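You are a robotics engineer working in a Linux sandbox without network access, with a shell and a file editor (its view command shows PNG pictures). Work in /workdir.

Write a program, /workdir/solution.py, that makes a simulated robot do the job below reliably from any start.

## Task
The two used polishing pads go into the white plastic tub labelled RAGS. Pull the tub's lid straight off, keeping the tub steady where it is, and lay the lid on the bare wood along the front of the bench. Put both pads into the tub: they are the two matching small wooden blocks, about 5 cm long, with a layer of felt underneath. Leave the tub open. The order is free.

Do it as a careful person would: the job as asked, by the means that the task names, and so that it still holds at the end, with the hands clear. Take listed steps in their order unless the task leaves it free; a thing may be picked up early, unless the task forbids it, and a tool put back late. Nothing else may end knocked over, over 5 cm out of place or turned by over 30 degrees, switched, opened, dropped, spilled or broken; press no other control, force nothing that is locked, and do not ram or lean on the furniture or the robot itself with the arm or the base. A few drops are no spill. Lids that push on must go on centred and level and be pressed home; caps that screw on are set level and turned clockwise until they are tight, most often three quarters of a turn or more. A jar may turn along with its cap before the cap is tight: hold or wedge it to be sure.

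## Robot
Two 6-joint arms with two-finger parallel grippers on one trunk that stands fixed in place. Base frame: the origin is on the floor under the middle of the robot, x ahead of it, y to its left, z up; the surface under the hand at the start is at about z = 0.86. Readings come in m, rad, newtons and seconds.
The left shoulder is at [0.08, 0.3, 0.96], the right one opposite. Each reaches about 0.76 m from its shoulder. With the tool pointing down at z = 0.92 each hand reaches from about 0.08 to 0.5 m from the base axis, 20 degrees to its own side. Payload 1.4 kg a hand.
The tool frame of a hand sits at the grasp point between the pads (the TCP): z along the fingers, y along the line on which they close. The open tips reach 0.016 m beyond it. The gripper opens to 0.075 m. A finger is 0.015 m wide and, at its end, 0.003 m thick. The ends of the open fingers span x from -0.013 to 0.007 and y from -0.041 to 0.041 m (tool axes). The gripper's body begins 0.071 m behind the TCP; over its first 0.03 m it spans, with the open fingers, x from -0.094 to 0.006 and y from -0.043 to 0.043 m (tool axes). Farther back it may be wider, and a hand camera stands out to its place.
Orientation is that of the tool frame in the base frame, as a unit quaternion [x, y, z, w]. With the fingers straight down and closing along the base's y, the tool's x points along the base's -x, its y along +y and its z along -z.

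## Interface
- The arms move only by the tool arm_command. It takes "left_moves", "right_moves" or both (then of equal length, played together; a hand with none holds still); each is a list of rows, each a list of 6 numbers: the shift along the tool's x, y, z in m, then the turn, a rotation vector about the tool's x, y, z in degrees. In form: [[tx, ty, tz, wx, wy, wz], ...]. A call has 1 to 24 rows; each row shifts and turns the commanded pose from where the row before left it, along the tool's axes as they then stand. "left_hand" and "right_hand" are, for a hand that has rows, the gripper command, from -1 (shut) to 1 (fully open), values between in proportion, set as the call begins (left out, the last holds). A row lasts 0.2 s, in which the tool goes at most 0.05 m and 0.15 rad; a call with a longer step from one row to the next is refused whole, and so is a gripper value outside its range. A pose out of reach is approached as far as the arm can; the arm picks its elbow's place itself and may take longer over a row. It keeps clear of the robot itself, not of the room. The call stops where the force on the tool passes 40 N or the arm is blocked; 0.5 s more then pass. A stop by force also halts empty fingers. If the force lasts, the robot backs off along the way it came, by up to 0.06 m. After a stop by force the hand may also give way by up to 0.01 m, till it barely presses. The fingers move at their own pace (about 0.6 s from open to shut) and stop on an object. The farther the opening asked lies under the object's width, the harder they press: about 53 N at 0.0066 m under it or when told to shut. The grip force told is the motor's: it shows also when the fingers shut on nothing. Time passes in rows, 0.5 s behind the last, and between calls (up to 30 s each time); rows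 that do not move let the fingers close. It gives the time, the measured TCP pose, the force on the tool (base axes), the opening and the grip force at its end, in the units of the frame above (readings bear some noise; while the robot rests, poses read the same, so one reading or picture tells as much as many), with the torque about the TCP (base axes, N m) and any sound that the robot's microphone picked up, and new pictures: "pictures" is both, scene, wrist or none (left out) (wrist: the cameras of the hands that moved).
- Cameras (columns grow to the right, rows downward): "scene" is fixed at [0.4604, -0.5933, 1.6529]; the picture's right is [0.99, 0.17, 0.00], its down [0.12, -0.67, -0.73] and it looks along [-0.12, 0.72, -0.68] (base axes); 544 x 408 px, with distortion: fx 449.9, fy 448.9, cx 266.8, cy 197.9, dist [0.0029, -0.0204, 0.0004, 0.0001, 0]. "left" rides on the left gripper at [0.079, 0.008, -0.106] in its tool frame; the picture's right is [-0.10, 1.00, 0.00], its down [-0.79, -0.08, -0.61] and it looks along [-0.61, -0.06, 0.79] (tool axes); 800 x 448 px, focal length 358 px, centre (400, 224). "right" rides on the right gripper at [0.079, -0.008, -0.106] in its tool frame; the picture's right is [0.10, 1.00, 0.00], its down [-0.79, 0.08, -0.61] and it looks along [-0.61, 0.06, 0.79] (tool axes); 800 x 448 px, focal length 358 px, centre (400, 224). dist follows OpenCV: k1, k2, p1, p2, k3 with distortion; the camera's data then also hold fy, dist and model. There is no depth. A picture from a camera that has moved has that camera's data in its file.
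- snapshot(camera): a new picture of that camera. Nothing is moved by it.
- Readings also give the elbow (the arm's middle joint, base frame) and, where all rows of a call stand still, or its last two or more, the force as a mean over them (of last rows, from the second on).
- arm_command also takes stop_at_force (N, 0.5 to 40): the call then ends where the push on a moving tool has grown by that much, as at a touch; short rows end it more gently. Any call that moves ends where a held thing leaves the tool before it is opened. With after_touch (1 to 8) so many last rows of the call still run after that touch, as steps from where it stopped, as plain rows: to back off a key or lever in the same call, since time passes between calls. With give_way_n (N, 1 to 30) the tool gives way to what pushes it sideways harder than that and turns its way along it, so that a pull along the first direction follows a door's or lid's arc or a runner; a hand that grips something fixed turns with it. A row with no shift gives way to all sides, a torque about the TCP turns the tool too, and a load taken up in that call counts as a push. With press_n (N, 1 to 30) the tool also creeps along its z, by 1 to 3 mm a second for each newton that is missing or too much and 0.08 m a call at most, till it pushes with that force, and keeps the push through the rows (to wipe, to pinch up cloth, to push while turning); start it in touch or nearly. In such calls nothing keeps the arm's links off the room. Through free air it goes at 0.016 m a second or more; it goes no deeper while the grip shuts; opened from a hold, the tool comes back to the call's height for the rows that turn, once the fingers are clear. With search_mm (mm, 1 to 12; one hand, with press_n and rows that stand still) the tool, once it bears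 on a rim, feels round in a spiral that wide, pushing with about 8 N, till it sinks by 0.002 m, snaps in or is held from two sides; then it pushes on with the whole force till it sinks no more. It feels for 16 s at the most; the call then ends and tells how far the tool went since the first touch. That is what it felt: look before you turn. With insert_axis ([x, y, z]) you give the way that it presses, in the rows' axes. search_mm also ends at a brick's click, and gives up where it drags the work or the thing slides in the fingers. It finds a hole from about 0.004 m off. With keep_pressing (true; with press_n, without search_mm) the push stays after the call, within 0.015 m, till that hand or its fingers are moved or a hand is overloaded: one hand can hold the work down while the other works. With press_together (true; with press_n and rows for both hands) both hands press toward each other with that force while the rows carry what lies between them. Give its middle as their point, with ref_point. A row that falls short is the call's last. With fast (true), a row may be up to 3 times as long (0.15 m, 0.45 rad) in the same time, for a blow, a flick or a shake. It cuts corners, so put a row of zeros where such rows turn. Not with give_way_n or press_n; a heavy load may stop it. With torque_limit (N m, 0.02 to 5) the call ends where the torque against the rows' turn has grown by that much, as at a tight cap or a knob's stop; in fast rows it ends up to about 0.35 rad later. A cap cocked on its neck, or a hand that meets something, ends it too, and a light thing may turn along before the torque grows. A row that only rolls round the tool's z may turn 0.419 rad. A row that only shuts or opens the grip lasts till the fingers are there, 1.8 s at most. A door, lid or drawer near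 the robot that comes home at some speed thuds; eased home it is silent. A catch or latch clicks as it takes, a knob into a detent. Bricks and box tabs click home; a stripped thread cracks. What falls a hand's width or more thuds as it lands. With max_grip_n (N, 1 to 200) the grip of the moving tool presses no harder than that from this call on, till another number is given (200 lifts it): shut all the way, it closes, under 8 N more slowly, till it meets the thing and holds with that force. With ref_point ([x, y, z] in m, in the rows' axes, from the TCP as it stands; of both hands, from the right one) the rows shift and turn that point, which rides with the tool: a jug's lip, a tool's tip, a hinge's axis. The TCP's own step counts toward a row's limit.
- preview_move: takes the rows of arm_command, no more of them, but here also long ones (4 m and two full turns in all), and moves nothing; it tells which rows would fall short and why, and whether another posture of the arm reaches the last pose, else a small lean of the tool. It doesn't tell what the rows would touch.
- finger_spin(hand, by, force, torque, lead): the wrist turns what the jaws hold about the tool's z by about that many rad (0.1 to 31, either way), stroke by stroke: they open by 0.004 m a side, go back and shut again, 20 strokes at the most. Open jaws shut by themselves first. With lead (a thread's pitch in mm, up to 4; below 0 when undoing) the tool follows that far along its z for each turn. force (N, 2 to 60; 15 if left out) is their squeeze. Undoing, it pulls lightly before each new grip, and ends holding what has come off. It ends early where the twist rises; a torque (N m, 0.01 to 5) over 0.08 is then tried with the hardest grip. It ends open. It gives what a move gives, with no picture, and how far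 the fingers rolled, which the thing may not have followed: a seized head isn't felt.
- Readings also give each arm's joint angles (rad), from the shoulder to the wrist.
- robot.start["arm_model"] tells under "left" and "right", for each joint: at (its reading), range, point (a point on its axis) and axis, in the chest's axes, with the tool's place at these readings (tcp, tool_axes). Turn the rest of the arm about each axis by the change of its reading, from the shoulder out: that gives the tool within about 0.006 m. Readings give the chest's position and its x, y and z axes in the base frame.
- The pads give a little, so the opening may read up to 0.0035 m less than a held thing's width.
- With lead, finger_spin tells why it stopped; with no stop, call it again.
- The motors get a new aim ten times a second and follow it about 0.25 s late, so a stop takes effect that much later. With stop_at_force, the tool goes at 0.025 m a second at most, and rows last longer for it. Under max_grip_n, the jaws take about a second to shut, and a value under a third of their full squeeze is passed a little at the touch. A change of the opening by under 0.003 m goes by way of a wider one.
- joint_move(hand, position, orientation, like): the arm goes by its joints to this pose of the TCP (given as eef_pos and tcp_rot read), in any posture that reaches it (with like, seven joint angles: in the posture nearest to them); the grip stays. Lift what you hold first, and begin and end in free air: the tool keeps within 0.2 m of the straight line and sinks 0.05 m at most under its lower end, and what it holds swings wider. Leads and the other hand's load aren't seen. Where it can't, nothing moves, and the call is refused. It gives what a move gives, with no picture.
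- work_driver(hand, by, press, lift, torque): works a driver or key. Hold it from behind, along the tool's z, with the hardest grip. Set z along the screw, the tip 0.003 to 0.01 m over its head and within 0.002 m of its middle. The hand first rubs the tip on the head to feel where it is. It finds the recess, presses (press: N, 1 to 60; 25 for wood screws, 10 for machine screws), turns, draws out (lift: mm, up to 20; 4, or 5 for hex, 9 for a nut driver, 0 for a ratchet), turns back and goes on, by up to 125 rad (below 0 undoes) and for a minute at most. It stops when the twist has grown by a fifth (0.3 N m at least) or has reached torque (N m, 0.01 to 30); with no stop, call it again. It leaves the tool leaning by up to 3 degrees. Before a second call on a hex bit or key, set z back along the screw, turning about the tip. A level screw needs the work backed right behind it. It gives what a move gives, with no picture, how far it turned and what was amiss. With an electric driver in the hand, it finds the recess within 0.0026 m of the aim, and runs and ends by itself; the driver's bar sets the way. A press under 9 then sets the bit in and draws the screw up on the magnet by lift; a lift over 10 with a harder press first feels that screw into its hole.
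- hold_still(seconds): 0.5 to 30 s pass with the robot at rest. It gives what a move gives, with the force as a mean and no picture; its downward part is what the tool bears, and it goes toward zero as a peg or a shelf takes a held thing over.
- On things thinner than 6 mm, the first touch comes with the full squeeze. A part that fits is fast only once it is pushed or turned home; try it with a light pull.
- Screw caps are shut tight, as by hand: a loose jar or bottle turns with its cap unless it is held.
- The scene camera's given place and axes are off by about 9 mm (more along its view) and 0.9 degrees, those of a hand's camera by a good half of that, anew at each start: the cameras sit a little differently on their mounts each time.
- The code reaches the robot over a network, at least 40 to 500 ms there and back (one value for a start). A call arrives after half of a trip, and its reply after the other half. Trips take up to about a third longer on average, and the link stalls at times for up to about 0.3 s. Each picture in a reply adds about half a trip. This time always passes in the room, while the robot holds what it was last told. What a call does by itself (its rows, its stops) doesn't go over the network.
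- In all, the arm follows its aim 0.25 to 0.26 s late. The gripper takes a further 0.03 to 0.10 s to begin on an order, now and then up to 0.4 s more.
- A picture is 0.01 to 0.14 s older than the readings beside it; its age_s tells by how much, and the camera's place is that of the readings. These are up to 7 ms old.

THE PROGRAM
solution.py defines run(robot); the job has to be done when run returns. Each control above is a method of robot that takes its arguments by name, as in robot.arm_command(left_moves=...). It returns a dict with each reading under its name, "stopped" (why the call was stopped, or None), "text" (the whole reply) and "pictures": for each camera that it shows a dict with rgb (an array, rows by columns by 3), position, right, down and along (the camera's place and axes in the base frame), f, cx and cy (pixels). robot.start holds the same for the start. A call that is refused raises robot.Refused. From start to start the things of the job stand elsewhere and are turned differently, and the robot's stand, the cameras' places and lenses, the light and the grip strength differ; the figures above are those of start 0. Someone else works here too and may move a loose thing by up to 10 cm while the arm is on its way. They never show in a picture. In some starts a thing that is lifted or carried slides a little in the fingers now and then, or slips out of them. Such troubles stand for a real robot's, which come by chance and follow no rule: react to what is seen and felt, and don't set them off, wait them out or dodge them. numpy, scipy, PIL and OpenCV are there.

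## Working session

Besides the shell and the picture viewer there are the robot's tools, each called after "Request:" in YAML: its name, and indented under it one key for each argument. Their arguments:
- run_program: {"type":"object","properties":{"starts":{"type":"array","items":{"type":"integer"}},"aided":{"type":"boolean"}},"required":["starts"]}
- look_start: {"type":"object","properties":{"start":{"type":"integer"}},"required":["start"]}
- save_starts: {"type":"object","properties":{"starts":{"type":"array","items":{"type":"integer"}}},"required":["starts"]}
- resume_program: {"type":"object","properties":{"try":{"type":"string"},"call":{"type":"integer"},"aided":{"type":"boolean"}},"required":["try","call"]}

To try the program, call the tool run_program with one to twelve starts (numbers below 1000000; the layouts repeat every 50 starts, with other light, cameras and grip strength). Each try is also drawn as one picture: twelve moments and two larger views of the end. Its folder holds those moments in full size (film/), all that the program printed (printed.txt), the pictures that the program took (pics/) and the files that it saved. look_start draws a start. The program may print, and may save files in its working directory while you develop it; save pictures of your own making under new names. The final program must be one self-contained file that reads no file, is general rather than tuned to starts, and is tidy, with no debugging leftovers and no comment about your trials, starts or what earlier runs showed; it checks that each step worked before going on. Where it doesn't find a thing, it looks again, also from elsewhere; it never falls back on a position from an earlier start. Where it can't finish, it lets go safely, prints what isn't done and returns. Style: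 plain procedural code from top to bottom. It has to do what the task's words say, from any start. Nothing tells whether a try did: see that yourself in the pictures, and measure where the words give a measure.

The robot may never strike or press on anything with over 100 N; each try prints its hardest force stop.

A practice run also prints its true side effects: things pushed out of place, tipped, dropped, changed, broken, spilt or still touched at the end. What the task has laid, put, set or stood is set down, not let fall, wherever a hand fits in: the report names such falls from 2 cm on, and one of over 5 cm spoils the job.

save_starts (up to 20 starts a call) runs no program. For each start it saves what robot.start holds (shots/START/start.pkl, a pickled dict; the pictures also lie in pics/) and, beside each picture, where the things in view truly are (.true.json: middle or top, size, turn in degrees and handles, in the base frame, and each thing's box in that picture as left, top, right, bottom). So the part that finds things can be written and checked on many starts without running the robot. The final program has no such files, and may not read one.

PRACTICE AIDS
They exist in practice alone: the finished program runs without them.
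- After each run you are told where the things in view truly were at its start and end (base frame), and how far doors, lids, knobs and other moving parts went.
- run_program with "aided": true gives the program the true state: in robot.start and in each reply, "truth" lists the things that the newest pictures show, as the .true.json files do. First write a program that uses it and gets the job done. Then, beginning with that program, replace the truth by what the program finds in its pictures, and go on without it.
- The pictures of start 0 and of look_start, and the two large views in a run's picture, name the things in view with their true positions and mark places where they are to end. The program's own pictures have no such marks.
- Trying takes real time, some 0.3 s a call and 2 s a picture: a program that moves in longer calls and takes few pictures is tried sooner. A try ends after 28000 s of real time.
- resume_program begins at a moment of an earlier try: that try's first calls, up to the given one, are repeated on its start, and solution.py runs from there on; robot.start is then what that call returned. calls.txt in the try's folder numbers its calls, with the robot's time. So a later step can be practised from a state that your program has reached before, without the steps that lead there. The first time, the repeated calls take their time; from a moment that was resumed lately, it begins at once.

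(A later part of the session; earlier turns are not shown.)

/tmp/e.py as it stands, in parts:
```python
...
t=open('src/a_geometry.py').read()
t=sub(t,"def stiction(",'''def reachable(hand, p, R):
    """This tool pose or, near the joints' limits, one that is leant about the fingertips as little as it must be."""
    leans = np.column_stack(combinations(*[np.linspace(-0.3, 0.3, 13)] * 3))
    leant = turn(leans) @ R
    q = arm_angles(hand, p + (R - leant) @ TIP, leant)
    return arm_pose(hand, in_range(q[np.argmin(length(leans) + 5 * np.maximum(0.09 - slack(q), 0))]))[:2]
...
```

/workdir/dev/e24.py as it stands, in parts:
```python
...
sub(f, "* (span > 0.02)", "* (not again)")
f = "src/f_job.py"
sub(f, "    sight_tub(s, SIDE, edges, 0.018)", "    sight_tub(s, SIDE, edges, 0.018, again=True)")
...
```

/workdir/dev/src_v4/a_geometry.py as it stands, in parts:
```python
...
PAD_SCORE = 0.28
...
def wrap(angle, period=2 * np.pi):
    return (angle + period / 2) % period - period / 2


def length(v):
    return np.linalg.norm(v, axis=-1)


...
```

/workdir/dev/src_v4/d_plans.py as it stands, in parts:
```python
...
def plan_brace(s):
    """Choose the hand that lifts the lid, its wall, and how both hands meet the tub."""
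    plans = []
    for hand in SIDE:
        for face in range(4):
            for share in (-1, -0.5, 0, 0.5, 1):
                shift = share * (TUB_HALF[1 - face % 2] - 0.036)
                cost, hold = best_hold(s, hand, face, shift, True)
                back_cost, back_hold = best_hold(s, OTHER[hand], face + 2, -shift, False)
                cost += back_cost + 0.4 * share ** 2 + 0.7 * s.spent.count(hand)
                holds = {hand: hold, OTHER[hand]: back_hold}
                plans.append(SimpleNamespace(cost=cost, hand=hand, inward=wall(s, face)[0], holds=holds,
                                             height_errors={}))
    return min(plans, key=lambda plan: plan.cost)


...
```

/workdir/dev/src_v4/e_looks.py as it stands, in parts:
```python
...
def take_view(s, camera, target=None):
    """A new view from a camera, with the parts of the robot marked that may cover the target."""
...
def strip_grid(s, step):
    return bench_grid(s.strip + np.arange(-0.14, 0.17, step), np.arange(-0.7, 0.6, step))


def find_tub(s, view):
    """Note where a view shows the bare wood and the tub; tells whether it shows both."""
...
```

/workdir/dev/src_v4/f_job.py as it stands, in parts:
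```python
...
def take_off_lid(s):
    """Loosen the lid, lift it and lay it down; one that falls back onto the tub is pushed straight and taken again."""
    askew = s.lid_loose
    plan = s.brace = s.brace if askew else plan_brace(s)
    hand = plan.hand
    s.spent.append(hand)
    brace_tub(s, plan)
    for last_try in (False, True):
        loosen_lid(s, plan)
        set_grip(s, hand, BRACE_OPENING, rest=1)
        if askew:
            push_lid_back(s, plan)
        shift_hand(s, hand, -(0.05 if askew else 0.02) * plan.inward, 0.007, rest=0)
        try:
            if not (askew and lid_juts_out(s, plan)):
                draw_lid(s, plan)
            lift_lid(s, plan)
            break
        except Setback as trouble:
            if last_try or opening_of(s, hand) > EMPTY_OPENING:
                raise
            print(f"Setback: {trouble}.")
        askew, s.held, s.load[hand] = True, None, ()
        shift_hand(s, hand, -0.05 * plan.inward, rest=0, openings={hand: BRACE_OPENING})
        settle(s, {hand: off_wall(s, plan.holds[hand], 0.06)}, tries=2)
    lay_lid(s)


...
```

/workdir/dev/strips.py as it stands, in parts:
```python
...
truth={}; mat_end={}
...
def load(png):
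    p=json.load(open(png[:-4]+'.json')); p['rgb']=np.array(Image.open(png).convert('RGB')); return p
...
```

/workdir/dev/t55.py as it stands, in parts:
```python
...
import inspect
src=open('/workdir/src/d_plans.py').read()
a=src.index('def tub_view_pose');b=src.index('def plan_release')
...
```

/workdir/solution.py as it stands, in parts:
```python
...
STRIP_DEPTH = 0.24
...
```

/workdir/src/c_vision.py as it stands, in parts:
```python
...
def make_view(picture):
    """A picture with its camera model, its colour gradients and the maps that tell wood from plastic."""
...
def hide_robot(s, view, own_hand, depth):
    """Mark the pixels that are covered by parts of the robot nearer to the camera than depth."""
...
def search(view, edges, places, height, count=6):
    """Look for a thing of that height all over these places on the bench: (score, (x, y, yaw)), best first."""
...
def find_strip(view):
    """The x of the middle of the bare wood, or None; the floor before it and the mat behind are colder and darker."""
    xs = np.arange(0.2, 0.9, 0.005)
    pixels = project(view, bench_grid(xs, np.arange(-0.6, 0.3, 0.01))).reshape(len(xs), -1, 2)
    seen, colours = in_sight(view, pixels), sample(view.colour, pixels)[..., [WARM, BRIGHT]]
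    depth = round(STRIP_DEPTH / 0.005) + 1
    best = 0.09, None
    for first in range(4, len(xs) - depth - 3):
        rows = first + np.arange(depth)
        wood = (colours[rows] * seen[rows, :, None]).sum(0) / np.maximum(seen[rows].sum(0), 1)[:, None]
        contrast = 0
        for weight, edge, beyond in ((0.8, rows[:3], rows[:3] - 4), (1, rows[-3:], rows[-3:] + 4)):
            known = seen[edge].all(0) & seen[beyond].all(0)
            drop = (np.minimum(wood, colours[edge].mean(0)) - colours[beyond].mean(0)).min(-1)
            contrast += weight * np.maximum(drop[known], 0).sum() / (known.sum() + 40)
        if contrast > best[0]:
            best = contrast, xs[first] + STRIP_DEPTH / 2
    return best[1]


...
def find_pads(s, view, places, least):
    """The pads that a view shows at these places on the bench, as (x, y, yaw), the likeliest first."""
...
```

Request:
save_starts:
  starts: [2040,2041,2042,2043,2044,2045,2046,2047,2048,2049,2057,2064,2068,2071,2079,2080,2097,2111,2114,2121]

```text
shots/2040: start.pkl, pics/000_scene.true.json, pics/000_right.true.json, pics/000_left.true.json
shots/2041: start.pkl, pics/000_scene.true.json, pics/000_right.true.json, pics/000_left.true.json
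shots/2042: start.pkl, pics/000_scene.true.json, pics/000_right.true.json, pics/000_left.true.json
shots/2043: start.pkl, pics/000_scene.true.json, pics/000_right.true.json, pics/000_left.true.json
shots/2044: start.pkl, pics/000_scene.true.json, pics/000_right.true.json, pics/000_left.true.json
shots/2045: start.pkl, pics/000_scene.true.json, pics/000_right.true.json, pics/000_left.true.json
shots/2046: start.pkl, pics/000_scene.true.json, pics/000_right.true.json, pics/000_left.true.json
shots/2047: start.pkl, pics/000_scene.true.json, pics/000_right.true.json, pics/000_left.true.json
shots/2048: start.pkl, pics/000_scene.true.json, pics/000_right.true.json, pics/000_left.true.json
shots/2049: start.pkl, pics/000_scene.true.json, pics/000_right.true.json, pics/000_left.true.json
shots/2057: start.pkl, pics/000_scene.true.json, pics/000_right.true.json, pics/000_left.true.json
shots/2064: start.pkl, pics/000_scene.true.json, pics/000_right.true.json, pics/000_left.true.json
shots/2068: start.pkl, pics/000_scene.true.json, pics/000_right.true.json, pics/000_left.true.json
shots/2071: start.pkl, pics/000_scene.true.json, pics/000_right.true.json, pics/000_left.true.json
shots/2079: start.pkl, pics/000_scene.true.json, pics/000_right.true.json, pics/000_left.true.json
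shots/2080: start.pkl, pics/000_scene.true.json, pics/000_right.true.json, pics/000_left.true.json
shots/2097: start.pkl, pics/000_scene.true.json, pics/000_right.true.json, pics/000_left.true.json
shots/2111: start.pkl, pics/000_scene.true.json, pics/000_right.true.json, pics/000_left.true.json
shots/2114: start.pkl, pics/000_scene.true.json, pics/000_right.true.json, pics/000_left.true.json
shots/2121: start.pkl, pics/000_scene.true.json, pics/000_right.true.json, pics/000_left.true.json
```

```bash
cd /workdir/dev; nproc; cat > val.py <<'E'
from strips import *
from multiprocessing import Pool
globals().update({k:v for k,v in G.items() if not k.startswith('__')})
cv2.setNumThreads(1)
np.set_printoptions(precision=3,suppress=True,linewidth=200)
def one(n):
    st=pickle.load(open(f'/workdir/shots/{n}/start.pkl','rb'))
    T={t['name']:t for t in json.load(open(f'/workdir/shots/{n}/pics/000_scene.true.json'))['things']}
    s=SimpleNamespace(reading=st,load={'left':(),'right':()},strip=None,tub=None,lid_off=False,lid_loose=False)
    v=make_view(st['pictures']['scene']); hide_robot(s,v,'scene',2)
    ok=find_tub(s,v)
    es=None if s.strip is None else s.strip-truth[n%50]
    if not ok or 'white tub' not in T: return n,es,None,ok,'white tub' in T
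    et=s.tub[:2]-T['white tub']['centre'][:2]; ey=np.degrees(wrap(s.tub[2]-np.radians(T['white tub']['yaw']),np.pi))
    pads=find_pads(s,v,strip_grid(s,0.005),PAD_SCORE+0.05)
    tp=[np.array(T[k]['centre'][:2]) for k in T if 'pad' in k]
    good=sum(any(length(p[:2]-et-q)<0.03 for q in tp) for p in pads)
    return n,es,et,ey,(len(tp),good,len(pads)-good)
if __name__=='__main__':
    ns=sorted(int(d.split('/')[-1]) for d in glob.glob('/workdir/shots/*') if int(d.split('/')[-1])>1000)
    R=Pool(4).map(one,ns)
    print('strip none',[r[0] for r in R if r[1] is None]); e=np.array([r[1] for r in R if r[1] is not None]); print(len(R),'strip err',e.mean(),e.std(),e.min(),e.max())
    print('no tub',[r for r in R if r[2] is None])
    Q=[r for r in R if r[2] is not None]
    rel=np.array([r[1]-r[2][0] for r in Q]); print('strip-tub',rel.mean(),rel.std(),rel.min(),rel.max())
    print('tub off',[(r[0],r[2],round(r[3])) for r in Q if length(r[2])>0.04 or abs(r[3])>6])
    print('pads',[(r[0],r[4]) for r in Q if r[4][1]<r[4][0] or r[4][2]])
E
OMP_NUM_THREADS=1 OPENBLAS_NUM_THREADS=1 timeout 550 python3 val.py
```

```text
2
strip none []
80 strip err 0.006437500000000167 0.016301720576368625 -0.024999999999999856 0.060000000000000164
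no tub [(1037, np.float64(0.030000000000000138), None, False, True), (1045, np.float64(0.015000000000000235), None, False, True), (1048, np.float64(0.0050000000000002265), None, False, True), (2024, np.float64(1.1102230246251565e-16), None, False, True), (2030, np.float64(0.02000000000000013), None, False, True), (2035, np.float64(0.04000000000000015), None, False, True), (2048, np.float64(1.1102230246251565e-16), None, False, True)]
strip-tub 0.0044002244725984746 0.016593424479197063 -0.12854964830191473 0.021066574346783717
tub off [(2028, array([0.044, 0.   ]), 1), (2045, array([0.159, 0.311]), -85)]
pads [(1032, (2, 1, 0)), (1040, (2, 0, 0)), (1047, (2, 2, 1)), (1049, (2, 1, 1)), (2005, (2, 1, 0)), (2006, (2, 1, 0)), (2014, (2, 0, 0)), (2015, (2, 1, 0)), (2023, (2, 1, 0)), (2025, (2, 2, 1)), (2027, (2, 2, 1)), (2033, (2, 1, 0)), (2038, (2, 1, 0)), (2039, (2, 1, 0)), (2040, (2, 1, 0)), (2044, (2, 1, 0)), (2045, (2, 0, 2)), (2049, (2, 1, 0))]
```

```bash
cd /workdir/dev; cat > val2.py <<'E'
from strips import *
globals().update({k:v for k,v in G.items() if not k.startswith('__')})
import random
fs=glob.glob('/workdir/runs/0[6-9]*/v0[1-9].pkl'); random.seed(0); random.shuffle(fs)
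E={'scene':[], 'hand':[]}
for f in fs[:900]:
    try: d=pickle.load(open(f,'rb'))
    except Exception as ex: continue
    n=int(re.search(r'start(\d+)',f).group(1))
    if d['target'] is not None: continue
    s=SimpleNamespace(**d['s']); cam=d['camera']
    s.robot=SimpleNamespace(snapshot=lambda camera:{'pictures':{camera:d['pic']}})
    s.scene_shift=np.zeros(3)
    try: v=take_view(s,cam)
    except Exception as ex: continue
    x=find_strip(v)
    E['scene' if cam=='scene' else 'hand'].append((n,np.nan if x is None else x-truth[n%50]))
for k,v in E.items():
    e=np.array(v); print(k,len(e),'none',np.isnan(e[:,1]).sum(),np.nanpercentile(e[:,1],[0,2,10,50,90,98,100]).round(3), sorted(set(e[np.isnan(e[:,1]),0])))
E
timeout 500 python3 val2.py
```

```text
scene 252 none 0 [-0.015 -0.01  -0.005  0.005  0.025  0.045  0.045] []
hand 126 none 6 [-0.05  -0.035 -0.016  0.01   0.065  0.115  0.12 ] [np.float64(5.0), np.float64(19.0), np.float64(55.0), np.float64(61.0), np.float64(69.0), np.float64(110.0)]
```

```bash
cd /workdir; cat dev/z_drop.py dev/z_drop2.py dev/z_stop.py; cat dev/lidoff.py | head -30; sed -n 60,110p dev/z_log.py | cut -c1-200
```

```text
DROPS = {"lid": 1, "pad": 1}
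_check_hold = check_hold
import inspect
def check_hold(s):
    caller = inspect.stack()[1].function
    if caller in ("lift_lid", "pick_pad") and DROPS[s.held.name]:
        DROPS[s.held.name] -= 1
        h = s.held.hand
        if s.held.name == "lid":
            shift_hand(s, h, -0.05 * s.brace.inward, 0.045, openings={h: 0.05})
        else:
            s.robot.arm_command(**{h + "_moves": [[0.0] * 6] * 2, h + "_hand": 0.8})
        set_grip(s, h, 0)
        s.robot.snapshot(camera="scene"); log("  ! dropped", things())
    _check_hold(s)

import inspect
DROP = SimpleNamespace(done=False, n=0)
_check_hold = check_hold
def check_hold(s):
    caller = inspect.stack()[1].function
    kind = int(abs(s.robot.start["left_eef_pos"][0] * 1e4 + s.robot.start["right_eef_pos"][1] * 1e4 + s.robot.start["right_eef_pos"][2] * 1e4)) % 4
    h = s.held.hand
    if not DROP.done and s.held.name == "lid":
        p, R = s.held.taken_at
        inward = s.brace.inward
        if caller == "draw_lid" and kind < 3:
            DROP.done = True
            push, twist = ((0.009, 0), (0.003, 0.14), (0.005, -0.12))[kind]
            settle(s, {h: (p + push * inward + 0.008 * UP, spin(2, twist) @ R)}, tries=2)
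            set_grip(s, h, 0.03, rest=1)
            shift_hand(s, h, -0.04 * inward, 0.02)
        elif caller == "lift_lid":
            DROP.done = True
            shift_hand(s, h, -0.05 * inward, 0.045, openings={h: 0.05})
        if DROP.done:
            set_grip(s, h, 0)
            s.robot.snapshot(camera="scene"); log("  ! dropped", kind, things())
    _check_hold(s)
_work_on = work_on
def work_on(s):
    return False if s.lid_off else _work_on(s)
# stops once the lid is laid, or after a few rounds
_work_on = work_on
def work_on(s):
    D.rounds = getattr(D, "rounds", 0) + 1
    return False if s.lid_off or D.rounds > 3 else _work_on(s)
import glob,re,os,sys,numpy as np
def parse(l):
    g=lambda k: re.search(k+r':\[([^\]]*)\]y(-?\d+)t(\d+)',l)
    a,b=g('ite tub'),g('tub lid')
    f=lambda m:(np.array([float(x) for x in m.group(1).split(',')]),float(m.group(2)),float(m.group(3)))
    return f(a),f(b)
for pat in sys.argv[1:]:
  for d in sorted(glob.glob(pat)):
    f=d+'/log.txt'
    if not os.path.exists(f): continue
    L=open(f).read().splitlines(); az=None; out=[]; w=None;pop=None; tub0=None
    for i,l in enumerate(L):
        m=re.search(r"plan [\d.]+ (\w+) \{'\w+': \((-?\d+), 'skew', (-?\d+).*?'shift', (-?[\d.]+), 'half', ([\d.]+)",l)
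        if m and az is None: az=np.radians(float(m.group(2))); out.append(f"{m.group(1)[0]} sk{m.group(3):>3} sh{float(m.group(4))*1000:+3.0f} h{float(m.group(5))*1000:.0f}")
        m=re.search(r'grip \w+ ([\d.]+) -> ([\d.]+) \S+ true tcp',l)
        if m and 'pop' in L[i-1] and pop is None: pop=m.group(1); out.append('pop@'+pop)
        m=re.search(r'after (loosen_lid|draw_lid|lift_lid)',l)
        if m and az is not None:
            (t,ty,tt),(c,cy,ct)=parse(l); n=np.array([np.cos(az),np.sin(az)]); o=(c-t)[:2]*1000
            if tub0 is None: tub0=t
            out.append(f"{m.group(1)[:2]}[in{o@n:+3.0f} l{np.cross(np.r_[n,0],np.r_[o,0])[2]:+3.0f} y{(cy-ty+90)%180-90:+3.0f} t{ct:.0f} z{(c[2]-1.014)*1000:.0f} tub{(t-tub0)[:2]@n*1000:+.0f}]")
            if m.group(1)=='lift_lid': break
        if 'SETBACK in' in l and az is not None: out.append('SETBACK')
        if len(out)>6: break
    if out: print(d[5:].replace('_start','/').ljust(8),*out)
            if look and AIDED: s.robot.snapshot(camera="scene"); log("  after", name, things(), "w", [round(opening_of(s, h), 4) for h in SIDE])
    globals()[name] = g
for _n, _l in (("look_for_tub", 0), ("look_over_bench", 0), ("brace_tub", 1), ("loosen_lid", 1), ("push_lid_back", 1), ("lid_juts_out", 0), ("pinch_lid", 0), ("lift_lid", 1), ("draw_lid", 1), ("lay_li
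    if _n in globals(): traced(_n, _l)
_plan_brace = plan_brace
def plan_brace(s):
    P = _plan_brace(s)
    log("  plan", f"{P.cost:.2f}", P.hand, {h: (round(np.degrees(wrap(s.tub[2] + f * np.pi / 2))), "skew", round(np.degrees(np.arcsin(np.cross(wall(s, f)[0], R[:, 2])[2]))), "pitch", float(round(-R[2,
    return P
_press = press
def press(s, rests, forces, *a, **k):
    _press(s, rests, forces, *a, **k)
    log("  press", {h: ((tool_pose(s, h)[0] + tool_pose(s, h)[1] @ TIP - arm_pose(h, rests[h])[0] - arm_pose(h, rests[h])[1] @ TIP) * 1000).round(1) for h in rests}, {h: np.round(s.reading[h + "_wrist
_set_grip = set_grip
def set_grip(s, hand, opening, *a, **k):
    _set_grip(s, hand, opening, *a, **k)
    log("  grip", hand, round(opening, 3), "->", opening_of(s, hand), s.reading[hand + "_grip_force"], "true tcp", true_pose(s, hand)[0].round(4))
_plan_lay = plan_lay
def plan_lay(s, *a):
    spot = _plan_lay(s, *a); log("  lay at", spot, "strip", round(s.strip, 3)); return spot
_find_pads = find_pads
def find_pads(s, view, places, least):
    D.fits = None; pads = _find_pads(s, view, places, least)
    tr = [T(n) for n in ("felt oil pad", "felt wax pad") if T(n) is not None]
    def err(p):
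        e = min([np.r_[(p - t)[:2] * 1000, np.degrees(wrap(p[2] - t[2], np.pi))].round() for t in tr] or [np.full(3, 999)], key=lambda e: length(e[:2]))
        return e if length(e[:2]) < 45 else f"FALSE{p.round(2)}"
    log(f"  v{D.n:02d} pads {len(pads)}:", *[f"{a:.2f}{err(b)}" for a, b in (D.fits or [])[:4]])
    return pads
_search = search
def search(view, edges, *a, **k):
    D.fits = _search(view, edges, *a, **k)
    if edges is not pad_edges and D.fits: log(f"  v{D.n:02d} search", edges.__name__, [round(float(a), 2) for a, b in D.fits[:3]], D.fits[0][1])
    return D.fits
_play = play
def play(s, paths, rest=1, openings=None, **k):
    before = {h: (arm_angles(h, *s.aim[h]), posture(s, h)) for h in SIDE}
    _play(s, paths, rest, openings, **k)
    with open("moves.txt", "a") as f:
        for h in SIDE:
            print(D.calls, D.stage or "-", h, len(paths[h][0]) if h in paths else 0, rest, *np.r_[before[h][0], before[h][1], arm_angles(h, *s.aim[h]), posture(s, h)].round(5), file=f)
_settle = settle
def settle(s, goals, *a, **k):
    n = D.calls; _settle(s, goals, *a, **k)
    log("  settle", D.calls - n, {h: ((true_pose(s, h)[0] - g[0]) * 1000).round() for h, g in goals.items()})
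_plan_grasp = plan_grasp
def plan_grasp(s, hand, *a):
    g = _plan_grasp(s, hand, *a); log("  grasp", hand, f"cost {g.cost:.2f} az {g.azimuth:.2f} pitch {g.pitch:.2f} w {g.width}"); return g
_plan_release = plan_release
def plan_release(s, hand, *a):
    g = _plan_release(s, hand, *a); log("  release", hand, f"cost {g.cost:.2f} depth {g.above[2] - g.p[2] - 0.055:.3f} pitch {-np.arcsin(g.R[2, 2]):.2f}"); return g
```

```bash
cd /workdir; python3 - <<'E'
def sub(p,a,b):
    t=open(p).read(); assert t.count(a)==1,(p,a); open(p,'w').write(t.replace(a,b))
sub('src/c_vision.py','best = contrast, xs[first] + STRIP_DEPTH / 2','best = contrast, xs[first - 1] + STRIP_DEPTH / 2')
sub('src/d_plans.py','''holds=holds,
                                             height_errors={}))''','''holds=holds,
                                             yaw=s.tub[2], height_errors={}))''')
sub('src/f_job.py','''    plan = s.brace = s.brace if askew else plan_brace(s)
    hand = plan.hand
''','''    if not (askew and s.brace) or abs(wrap(s.tub[2] - s.brace.yaw)) > 0.15:
        s.brace = plan_brace(s)
    plan, hand = s.brace, s.brace.hand
''')
E
dev/build.sh; cp solution.py dev/final_v5.py; dev/build.sh dev/z_log.py dev/z_drop2.py
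```

```text
1595 solution.py
1746 solution.py
```

Request:
run_program:
  starts: [215,256,271,258,3,12]
  aided: true

```text
start 215: the program ran to its end; ended at 206 s after 123 calls; force stops 0; side effects: none; picture: runs/110_start215/film.png
truly, at the start (base frame, m): white tub middle [0.452, -0.003, 0.935], turned -33.0 degrees; felt oil pad middle [0.422, -0.263, 0.874], turned 90.0 degrees; felt wax pad middle [0.414, -0.135, 0.874], turned 145.0 degrees; sanding block middle [0.665, 0.27, 0.878], turned -2.0 degrees; oil dish middle [0.645, 0.18, 0.874], turned -90.0 degrees; white tub lid middle [0.452, -0.003, 1.014], turned -33.0 degrees; practice fingerboard middle [0.695, 0.465, 0.875], turned -90.0 degrees; bone nut blank middle [0.685, 0.095, 0.866], turned -82.0 degrees; fret hammer middle [0.725, 0.375, 0.87], turned 0.0 degrees; D tuning key middle [0.749, 0.165, 0.905], turned to -0.0 degrees (shut 0.0, open 360.0); pickup screw middle [0.638, -0.115, 0.869], turned -77.0 degrees; steel screw dish middle [0.645, -0.115, 0.872], turned -90.0 degrees; pickup screw middle [0.649, -0.118, 0.869], turned -109.0 degrees; A tuning key middle [0.749, 0.13, 0.914], turned to -0.0 degrees (shut 0.0, open 360.0); low E tuning key middle [0.749, 0.095, 0.922], turned to -0.0 degrees (shut 0.0, open 360.0)
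truly, at the end (base frame, m): white tub middle [0.457, 0.004, 0.935], turned -30.0 degrees; bench front strip top [0.455, -0.65, 0.86], turned -90.0 degrees; felt oil pad middle [0.422, -0.263, 0.874], turned 90.0 degrees; felt wax pad middle [0.414, -0.135, 0.874], turned 145.0 degrees; white tub lid middle [0.456, 0.326, 0.863], turned -54.0 degrees
truly, parts that move: D tuning key turns from 0 (shut) to 360 (open) degrees: -0 at the start, -0 to -0 on the way, -0 at the end; A tuning key turns from 0 (shut) to 360 (open) degrees: -0 at the start, -0 to -0 on the way, -0 at the end; low E tuning key turns from 0 (shut) to 360 (open) degrees: -0 at the start, -0 to -0 on the way, -0 at the end; first new fret slides from 0 (shut) to 2 (open) mm: 0 at the start, 0 to 0 on the way, 0 at the end; second new fret slides from 0 (shut) to 2 (open) mm: 0 at the start, 0 to 0 on the way, 0 at the end; pickup selector switch turns from -22 (shut) to 22 (open) degrees: -0 at the start, -0 to -0 on the way, -0 at the end
Setback: the lid has slipped out of the right hand.
Not done for certain: the lid is off, but it has not been seen lying wholly on the bare wood.
Not done: only 0 of the two pads are known to be in the tub.

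start 256: the program ran to its end; ended at 180 s after 98 calls; force stops 0; side effects: none; picture: runs/110_start256/film.png
truly, at the start (base frame, m): white tub middle [0.546, -0.062, 0.935], turned 10.0 degrees; felt oil pad middle [0.52, -0.186, 0.874], turned -160.0 degrees; felt wax pad middle [0.413, -0.148, 0.874], turned 69.0 degrees; first new fret middle [0.667, 0.415, 0.894], slid to 0.0 (shut 0.0, open 0.002); guitar bridge middle [0.695, -0.265, 0.869], turned -10.0 degrees; white tub lid middle [0.546, -0.062, 1.014], turned 10.0 degrees; second new fret middle [0.701, 0.415, 0.894], slid to 0.0 (shut 0.0, open 0.002); steel screw dish middle [0.695, -0.165, 0.872], turned -90.0 degrees; sanding block middle [0.715, 0.22, 0.878], turned -2.0 degrees; oil dish middle [0.695, 0.13, 0.874], turned -90.0 degrees; third new fret middle [0.733, 0.415, 0.894], slid to 0.0 (shut 0.0, open 0.002); green buffing compound bar middle [0.753, -0.318, 0.871], turned -84.0 degrees; practice fingerboard middle [0.745, 0.415, 0.875], turned -90.0 degrees; old toothbrush middle [0.765, -0.17, 0.871], turned -88.0 degrees; fret hammer middle [0.775, 0.325, 0.87], turned 0.0 degrees; bone nut blank middle [0.735, 0.045, 0.866], turned -82.0 degrees
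truly, at the end (base frame, m): white tub middle [0.552, -0.063, 0.935], turned 8.0 degrees; bench front strip top [0.505, -0.7, 0.86], turned -90.0 degrees; felt oil pad middle [0.52, -0.186, 0.874], turned -160.0 degrees; felt wax pad middle [0.413, -0.148, 0.874], turned 69.0 degrees; first new fret middle [0.667, 0.415, 0.894], slid to 0.0 (shut 0.0, open 0.002)
truly, parts that move: first new fret slides from 0 (shut) to 2 (open) mm: 0 at the start, 0 to 0 on the way, 0 at the end; second new fret slides from 0 (shut) to 2 (open) mm: 0 at the start, 0 to 0 on the way, 0 at the end; third new fret slides from 0 (shut) to 2 (open) mm: 0 at the start, 0 to 0 on the way, 0 at the end; A tuning key turns from 0 (shut) to 360 (open) degrees: -0 at the start, -0 to -0 on the way, -0 at the end; D tuning key turns from 0 (shut) to 360 (open) degrees: -0 at the start, -0 to -0 on the way, -0 at the end; low E tuning key turns from 0 (shut) to 360 (open) degrees: -0 at the start, -0 to -0 on the way, -0 at the end; pickup selector switch turns from -22 (shut) to 22 (open) degrees: -0 at the start, -0 to -0 on the way, -0 at the end
Setback: the lid has slipped out of the left hand.
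Not done for certain: the lid is off, but it has not been seen lying wholly on the bare wood.
Not done: only 0 of the two pads are known to be in the tub.

start 271: the program ran to its end; ended at 138 s after 80 calls; force stops 0; side effects: none; picture: runs/110_start271/film.png
truly, at the start (base frame, m): white tub middle [0.487, -0.035, 0.935], turned -140.0 degrees; felt oil pad middle [0.472, -0.2, 0.874], turned -175.0 degrees; felt wax pad middle [0.537, -0.166, 0.874], turned 92.0 degrees; sanding block middle [0.665, 0.22, 0.878], turned -2.0 degrees; steel screw dish middle [0.645, -0.165, 0.872], turned -90.0 degrees; oil dish middle [0.645, 0.13, 0.874], turned -90.0 degrees; white tub lid middle [0.487, -0.035, 1.014], turned -140.0 degrees; practice fingerboard middle [0.695, 0.415, 0.875], turned -90.0 degrees; fret hammer middle [0.725, 0.325, 0.87], turned 0.0 degrees; bone nut blank middle [0.685, 0.045, 0.866], turned -82.0 degrees; D tuning key middle [0.749, 0.115, 0.905], turned to -0.0 degrees (shut 0.0, open 360.0); A tuning key middle [0.749, 0.08, 0.914], turned to -0.0 degrees (shut 0.0, open 360.0)
truly, at the end (base frame, m): white tub middle [0.492, -0.041, 0.935], turned -146.0 degrees; bench front strip top [0.455, -0.7, 0.86], turned -90.0 degrees; felt oil pad middle [0.472, -0.2, 0.874], turned -175.0 degrees; felt wax pad middle [0.537, -0.166, 0.874], turned 92.0 degrees; white tub lid middle [0.47, 0.177, 0.863], turned -103.0 degrees
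truly, parts that move: D tuning key turns from 0 (shut) to 360 (open) degrees: -0 at the start, -0 to -0 on the way, -0 at the end; A tuning key turns from 0 (shut) to 360 (open) degrees: -0 at the start, -0 to -0 on the way, -0 at the end; first new fret slides from 0 (shut) to 2 (open) mm: 0 at the start, 0 to 0 on the way, 0 at the end; second new fret slides from 0 (shut) to 2 (open) mm: 0 at the start, 0 to 0 on the way, 0 at the end; low E tuning key turns from 0 (shut) to 360 (open) degrees: -0 at the start, -0 to -0 on the way, -0 at the end
Not done for certain: the lid is off, but it has not been seen lying wholly on the bare wood.
Not done: only 0 of the two pads are known to be in the tub.

start 258: the program ran to its end; ended at 199 s after 114 calls; force stops 0; side effects: none; picture: runs/110_start258/film.png
truly, at the start (base frame, m): white tub middle [0.539, 0.138, 0.935], turned -141.0 degrees; bench front strip top [0.505, -0.6, 0.86], turned -90.0 degrees; felt oil pad middle [0.551, -0.169, 0.874], turned -137.0 degrees; felt wax pad middle [0.477, -0.147, 0.874], turned 161.0 degrees; white tub lid middle [0.539, 0.138, 1.014], turned -141.0 degrees; oil dish middle [0.695, 0.23, 0.874], turned -90.0 degrees; sanding block middle [0.715, 0.32, 0.878], turned -2.0 degrees; guitar bridge middle [0.695, -0.165, 0.869], turned -10.0 degrees; green buffing compound bar middle [0.753, -0.218, 0.871], turned -84.0 degrees; bone nut blank middle [0.735, 0.145, 0.866], turned -82.0 degrees; steel screw dish middle [0.695, -0.065, 0.872], turned -90.0 degrees; D tuning key middle [0.799, 0.215, 0.905], turned to -0.0 degrees (shut 0.0, open 360.0); fret hammer middle [0.775, 0.425, 0.87], turned 0.0 degrees; A tuning key middle [0.799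, 0.18, 0.914], turned to -0.0 degrees (shut 0.0, open 360.0); low E tuning key middle [0.799, 0.145, 0.922], turned to -0.0 degrees (shut 0.0, open 360.0); old toothbrush middle [0.765, -0.07, 0.871], turned -88.0 degrees
truly, at the end (base frame, m): white tub middle [0.544, 0.136, 0.935], turned -137.0 degrees; bench front strip top [0.505, -0.6, 0.86], turned -90.0 degrees; felt oil pad middle [0.551, -0.169, 0.874], turned -137.0 degrees; felt wax pad middle [0.477, -0.147, 0.874], turned 161.0 degrees; white tub lid middle [0.512, 0.348, 0.863], turned -76.0 degrees
truly, parts that move: D tuning key turns from 0 (shut) to 360 (open) degrees: -0 at the start, -0 to -0 on the way, -0 at the end; A tuning key turns from 0 (shut) to 360 (open) degrees: -0 at the start, -0 to -0 on the way, -0 at the end; low E tuning key turns from 0 (shut) to 360 (open) degrees: -0 at the start, -0 to -0 on the way, -0 at the end; first new fret slides from 0 (shut) to 2 (open) mm: 0 at the start, 0 to 0 on the way, 0 at the end; second new fret slides from 0 (shut) to 2 (open) mm: 0 at the start, 0 to 0 on the way, 0 at the end; third new fret slides from 0 (shut) to 2 (open) mm: 0 at the start, 0 to 0 on the way, 0 at the end
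Setback: the lid has slipped out of the left hand.
Not done for certain: the lid is off, but it has not been seen lying wholly on the bare wood.
Not done: only 0 of the two pads are known to be in the tub.

start 3: the program ran to its end; ended at 235 s after 119 calls; force stops 0; side effects: none; picture: runs/110_start3/film.png
truly, at the start (base frame, m): white tub middle [0.549, 0.024, 0.935], turned -73.0 degrees; felt oil pad middle [0.604, -0.259, 0.874], turned -95.0 degrees; felt wax pad middle [0.521, -0.281, 0.874], turned 28.0 degrees; guitar bridge middle [0.695, -0.215, 0.869], turned -10.0 degrees; first new fret middle [0.667, 0.465, 0.894], slid to 0.0 (shut 0.0, open 0.002); sanding block middle [0.715, 0.27, 0.878], turned -2.0 degrees; oil dish middle [0.695, 0.18, 0.874], turned -90.0 degrees; white tub lid middle [0.549, 0.024, 1.014], turned -73.0 degrees; second new fret middle [0.701, 0.465, 0.894], slid to 0.0 (shut 0.0, open 0.002); steel screw dish middle [0.695, -0.115, 0.872], turned -90.0 degrees; green buffing compound bar middle [0.753, -0.268, 0.871], turned -84.0 degrees; third new fret middle [0.733, 0.465, 0.894], slid to 0.0 (shut 0.0, open 0.002); practice fingerboard middle [0.745, 0.465, 0.875], turned -90.0 degrees; bone nut blank middle [0.735, 0.095, 0.866], turned -82.0 degrees; fret hammer middle [0.775, 0.375, 0.87], turned 0.0 degrees; old toothbrush middle [0.765, -0.12, 0.871], turned -88.0 degrees
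truly, at the end (base frame, m): white tub middle [0.558, 0.024, 0.935], turned -73.0 degrees; bench front strip top [0.505, -0.65, 0.86], turned -90.0 degrees; felt oil pad middle [0.604, -0.259, 0.874], turned -95.0 degrees; felt wax pad middle [0.521, -0.281, 0.874], turned 28.0 degrees; white tub lid middle [0.524, 0.245, 0.863], turned -70.0 degrees; first new fret middle [0.667, 0.465, 0.894], slid to 0.0 (shut 0.0, open 0.002)
truly, parts that move: first new fret slides from 0 (shut) to 2 (open) mm: 0 at the start, 0 to 0 on the way, 0 at the end; second new fret slides from 0 (shut) to 2 (open) mm: 0 at the start, 0 to 0 on the way, 0 at the end; third new fret slides from 0 (shut) to 2 (open) mm: 0 at the start, 0 to 0 on the way, 0 at the end; D tuning key turns from 0 (shut) to 360 (open) degrees: -0 at the start, -0 to -0 on the way, -0 at the end; A tuning key turns from 0 (shut) to 360 (open) degrees: -0 at the start, -0 to -0 on the way, -0 at the end; low E tuning key turns from 0 (shut) to 360 (open) degrees: -0 at the start, -0 to -0 on the way, -0 at the end; pickup selector switch turns from -22 (shut) to 22 (open) degrees: -0 at the start, -0 to -0 on the way, -0 at the end; high E tuning key turns from 0 (shut) to 360 (open) degrees: 0 at the start, 0 to 0 on the way, 0 at the end
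Setback: the lid has slipped out of the left hand.
Not done for certain: the lid is off, but it has not been seen lying wholly on the bare wood.
Not done: only 0 of the two pads are known to be in the tub.

start 12: the program ran to its end; ended at 234 s after 124 calls; force stops 0; side effects: none; picture: runs/110_start12/film.png
truly, at the start (base frame, m): white tub middle [0.546, 0.145, 0.935], turned 150.0 degrees; felt oil pad middle [0.58, -0.135, 0.874], turned 87.0 degrees; felt wax pad middle [0.473, -0.099, 0.874], turned 90.0 degrees; white tub lid middle [0.546, 0.145, 1.014], turned 150.0 degrees; oil dish middle [0.695, 0.23, 0.874], turned -90.0 degrees; sanding block middle [0.715, 0.32, 0.878], turned -2.0 degrees; guitar bridge middle [0.695, -0.165, 0.869], turned -10.0 degrees; bone nut blank middle [0.735, 0.145, 0.866], turned -82.0 degrees; steel screw dish middle [0.695, -0.065, 0.872], turned -90.0 degrees; third new fret middle [0.733, 0.515, 0.894], slid to 0.0 (shut 0.0, open 0.002); practice fingerboard middle [0.745, 0.515, 0.875], turned -90.0 degrees; D tuning key middle [0.799, 0.215, 0.905], turned to -0.0 degrees (shut 0.0, open 360.0); A tuning key middle [0.799, 0.18, 0.914], turned to -0.0 degrees (shut 0.0, open 360.0); fret hammer middle [0.775, 0.425, 0.87], turned 0.0 degrees; low E tuning key middle [0.799, 0.145, 0.922], turned to -0.0 degrees (shut 0.0, open 360.0); old toothbrush middle [0.765, -0.07, 0.871], turned -88.0 degrees
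truly, at the end (base frame, m): white tub middle [0.549, 0.153, 0.935], turned 150.0 degrees; bench front strip top [0.505, -0.6, 0.86], turned -90.0 degrees; felt oil pad middle [0.58, -0.135, 0.874], turned 87.0 degrees; felt wax pad middle [0.473, -0.099, 0.874], turned 90.0 degrees; white tub lid middle [0.503, -0.294, 0.863], turned 81.0 degrees
truly, parts that move: third new fret slides from 0 (shut) to 2 (open) mm: 0 at the start, 0 to 0 on the way, 0 at the end; D tuning key turns from 0 (shut) to 360 (open) degrees: -0 at the start, -0 to -0 on the way, -0 at the end; A tuning key turns from 0 (shut) to 360 (open) degrees: -0 at the start, -0 to -0 on the way, -0 at the end; low E tuning key turns from 0 (shut) to 360 (open) degrees: -0 at the start, -0 to -0 on the way, -0 at the end; first new fret slides from 0 (shut) to 2 (open) mm: 0 at the start, 0 to 0 on the way, 0 at the end; second new fret slides from 0 (shut) to 2 (open) mm: 0 at the start, 0 to 0 on the way, 0 at the end; B tuning key turns from 0 (shut) to 360 (open) degrees: 0 at the start, 0 to 0 on the way, 0 at the end; G tuning key turns from 0 (shut) to 360 (open) degrees: 0 at the start, 0 to 0 on the way, 0 at the end
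Setback: the lid has slipped out of the right hand.
Not done for certain: the lid is off, but it has not been seen lying wholly on the bare wood.
Not done: only 0 of the two pads are known to be in the tub.
```

```bash
cd /workdir; cp dev/final_v5.py solution.py; for d in runs/106_*; do echo "== $d"; grep -h "dropped\|SETBACK in\|after push\|after lay\|lay at" $d/log.txt | sed 's/oil pad.*//' | cut -c1-170; done
```

```text
== runs/106_*grep: runs/106_*/log.txt: No such file or directory
```

```bash
cd /workdir; for d in runs/110_*; do echo "== $d"; grep -h "dropped\|SETBACK in\|after push\|after lay\|lay at" $d/log.txt | sed 's/oil pad.*//' | cut -c1-170; done; cmp solution.py dev/final_v5.py && echo clean
```

```text
== runs/110_start12
[57 t=107]   ! dropped 2 ite tub:[0.55, 0.153, 0.935]y150t0 tub lid:[0.556, 0.139, 1.014]y145t0 
[57 t=107]   SETBACK in draw_lid the lid has slipped out of the right hand
[85 t=155]   after push_lid_back ite tub:[0.547, 0.149, 0.935]y150t0 tub lid:[0.554, 0.135, 1.014]y145t0 
[116 t=214]   lay at [ 0.512 -0.28   0.   ] strip 0.512
[123 t=230]   after lay_lid ite tub:[0.549, 0.153, 0.935]y150t0 tub lid:[0.503, -0.294, 0.863]y81t0 
== runs/110_start215
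[58 t=94]   ! dropped 1 ite tub:[0.457, 0.005, 0.935]y-31t0 tub lid:[0.445, -0.001, 1.014]y-28t0 
[58 t=94]   SETBACK in draw_lid the lid has slipped out of the right hand
[85 t=134]   after push_lid_back ite tub:[0.455, 0.001, 0.935]y-33t0 tub lid:[0.443, -0.004, 1.014]y-29t0 
[112 t=179]   lay at [0.469 0.32  0.6  ] strip 0.469
[120 t=197]   after lay_lid ite tub:[0.457, 0.004, 0.935]y-30t0 tub lid:[0.456, 0.326, 0.863]y-54t0 
== runs/110_start256
[47 t=85]   ! dropped 0 ite tub:[0.553, -0.068, 0.935]y9t0 tub lid:[0.544, -0.054, 1.014]y14t0 
[47 t=85]   SETBACK in draw_lid the lid has slipped out of the left hand
[72 t=124]   after push_lid_back ite tub:[0.552, -0.065, 0.935]y8t0 tub lid:[0.544, -0.051, 1.014]y13t0 
[89 t=157]   lay at [0.508 0.12  0.   ] strip 0.508
[97 t=175]   after lay_lid ite tub:[0.552, -0.063, 0.935]y8t0 tub lid:[0.513, 0.121, 0.863]y90t0 
== runs/110_start258
[51 t=90]   ! dropped 1 ite tub:[0.543, 0.136, 0.935]y-138t0 tub lid:[0.554, 0.137, 1.014]y-129t0 
[51 t=90]   SETBACK in draw_lid the lid has slipped out of the left hand
[79 t=134]   after push_lid_back ite tub:[0.543, 0.138, 0.935]y-136t0 tub lid:[0.547, 0.145, 1.014]y-128t0 
[106 t=181]   lay at [0.509 0.34  0.   ] strip 0.509
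[113 t=195]   after lay_lid ite tub:[0.544, 0.136, 0.935]y-137t0 tub lid:[0.512, 0.348, 0.863]y-76t0 
== runs/110_start271
[67 t=110]   ! dropped 3 ite tub:[0.492, -0.041, 0.935]y-146t0 tub lid:[0.457, -0.001, 1.05]y-139t13 
[72 t=120]   lay at [ 0.451  0.18  -0.2  ] strip 0.451
[79 t=134]   after lay_lid ite tub:[0.492, -0.041, 0.935]y-146t0 tub lid:[0.47, 0.177, 0.863]y-103t0 
== runs/110_start3
[57 t=111]   ! dropped 1 ite tub:[0.549, 0.037, 0.935]y-71t0 tub lid:[0.56, 0.047, 1.014]y-62t0 
[57 t=111]   SETBACK in draw_lid the lid has slipped out of the left hand
[82 t=157]   after push_lid_back ite tub:[0.556, 0.027, 0.935]y-72t0 tub lid:[0.567, 0.037, 1.014]y-64t0 
[110 t=212]   lay at [ 0.502  0.24  -1.4  ] strip 0.502
[117 t=229]   after lay_lid ite tub:[0.558, 0.024, 0.935]y-73t0 tub lid:[0.524, 0.245, 0.863]y-70t0 
clean
```

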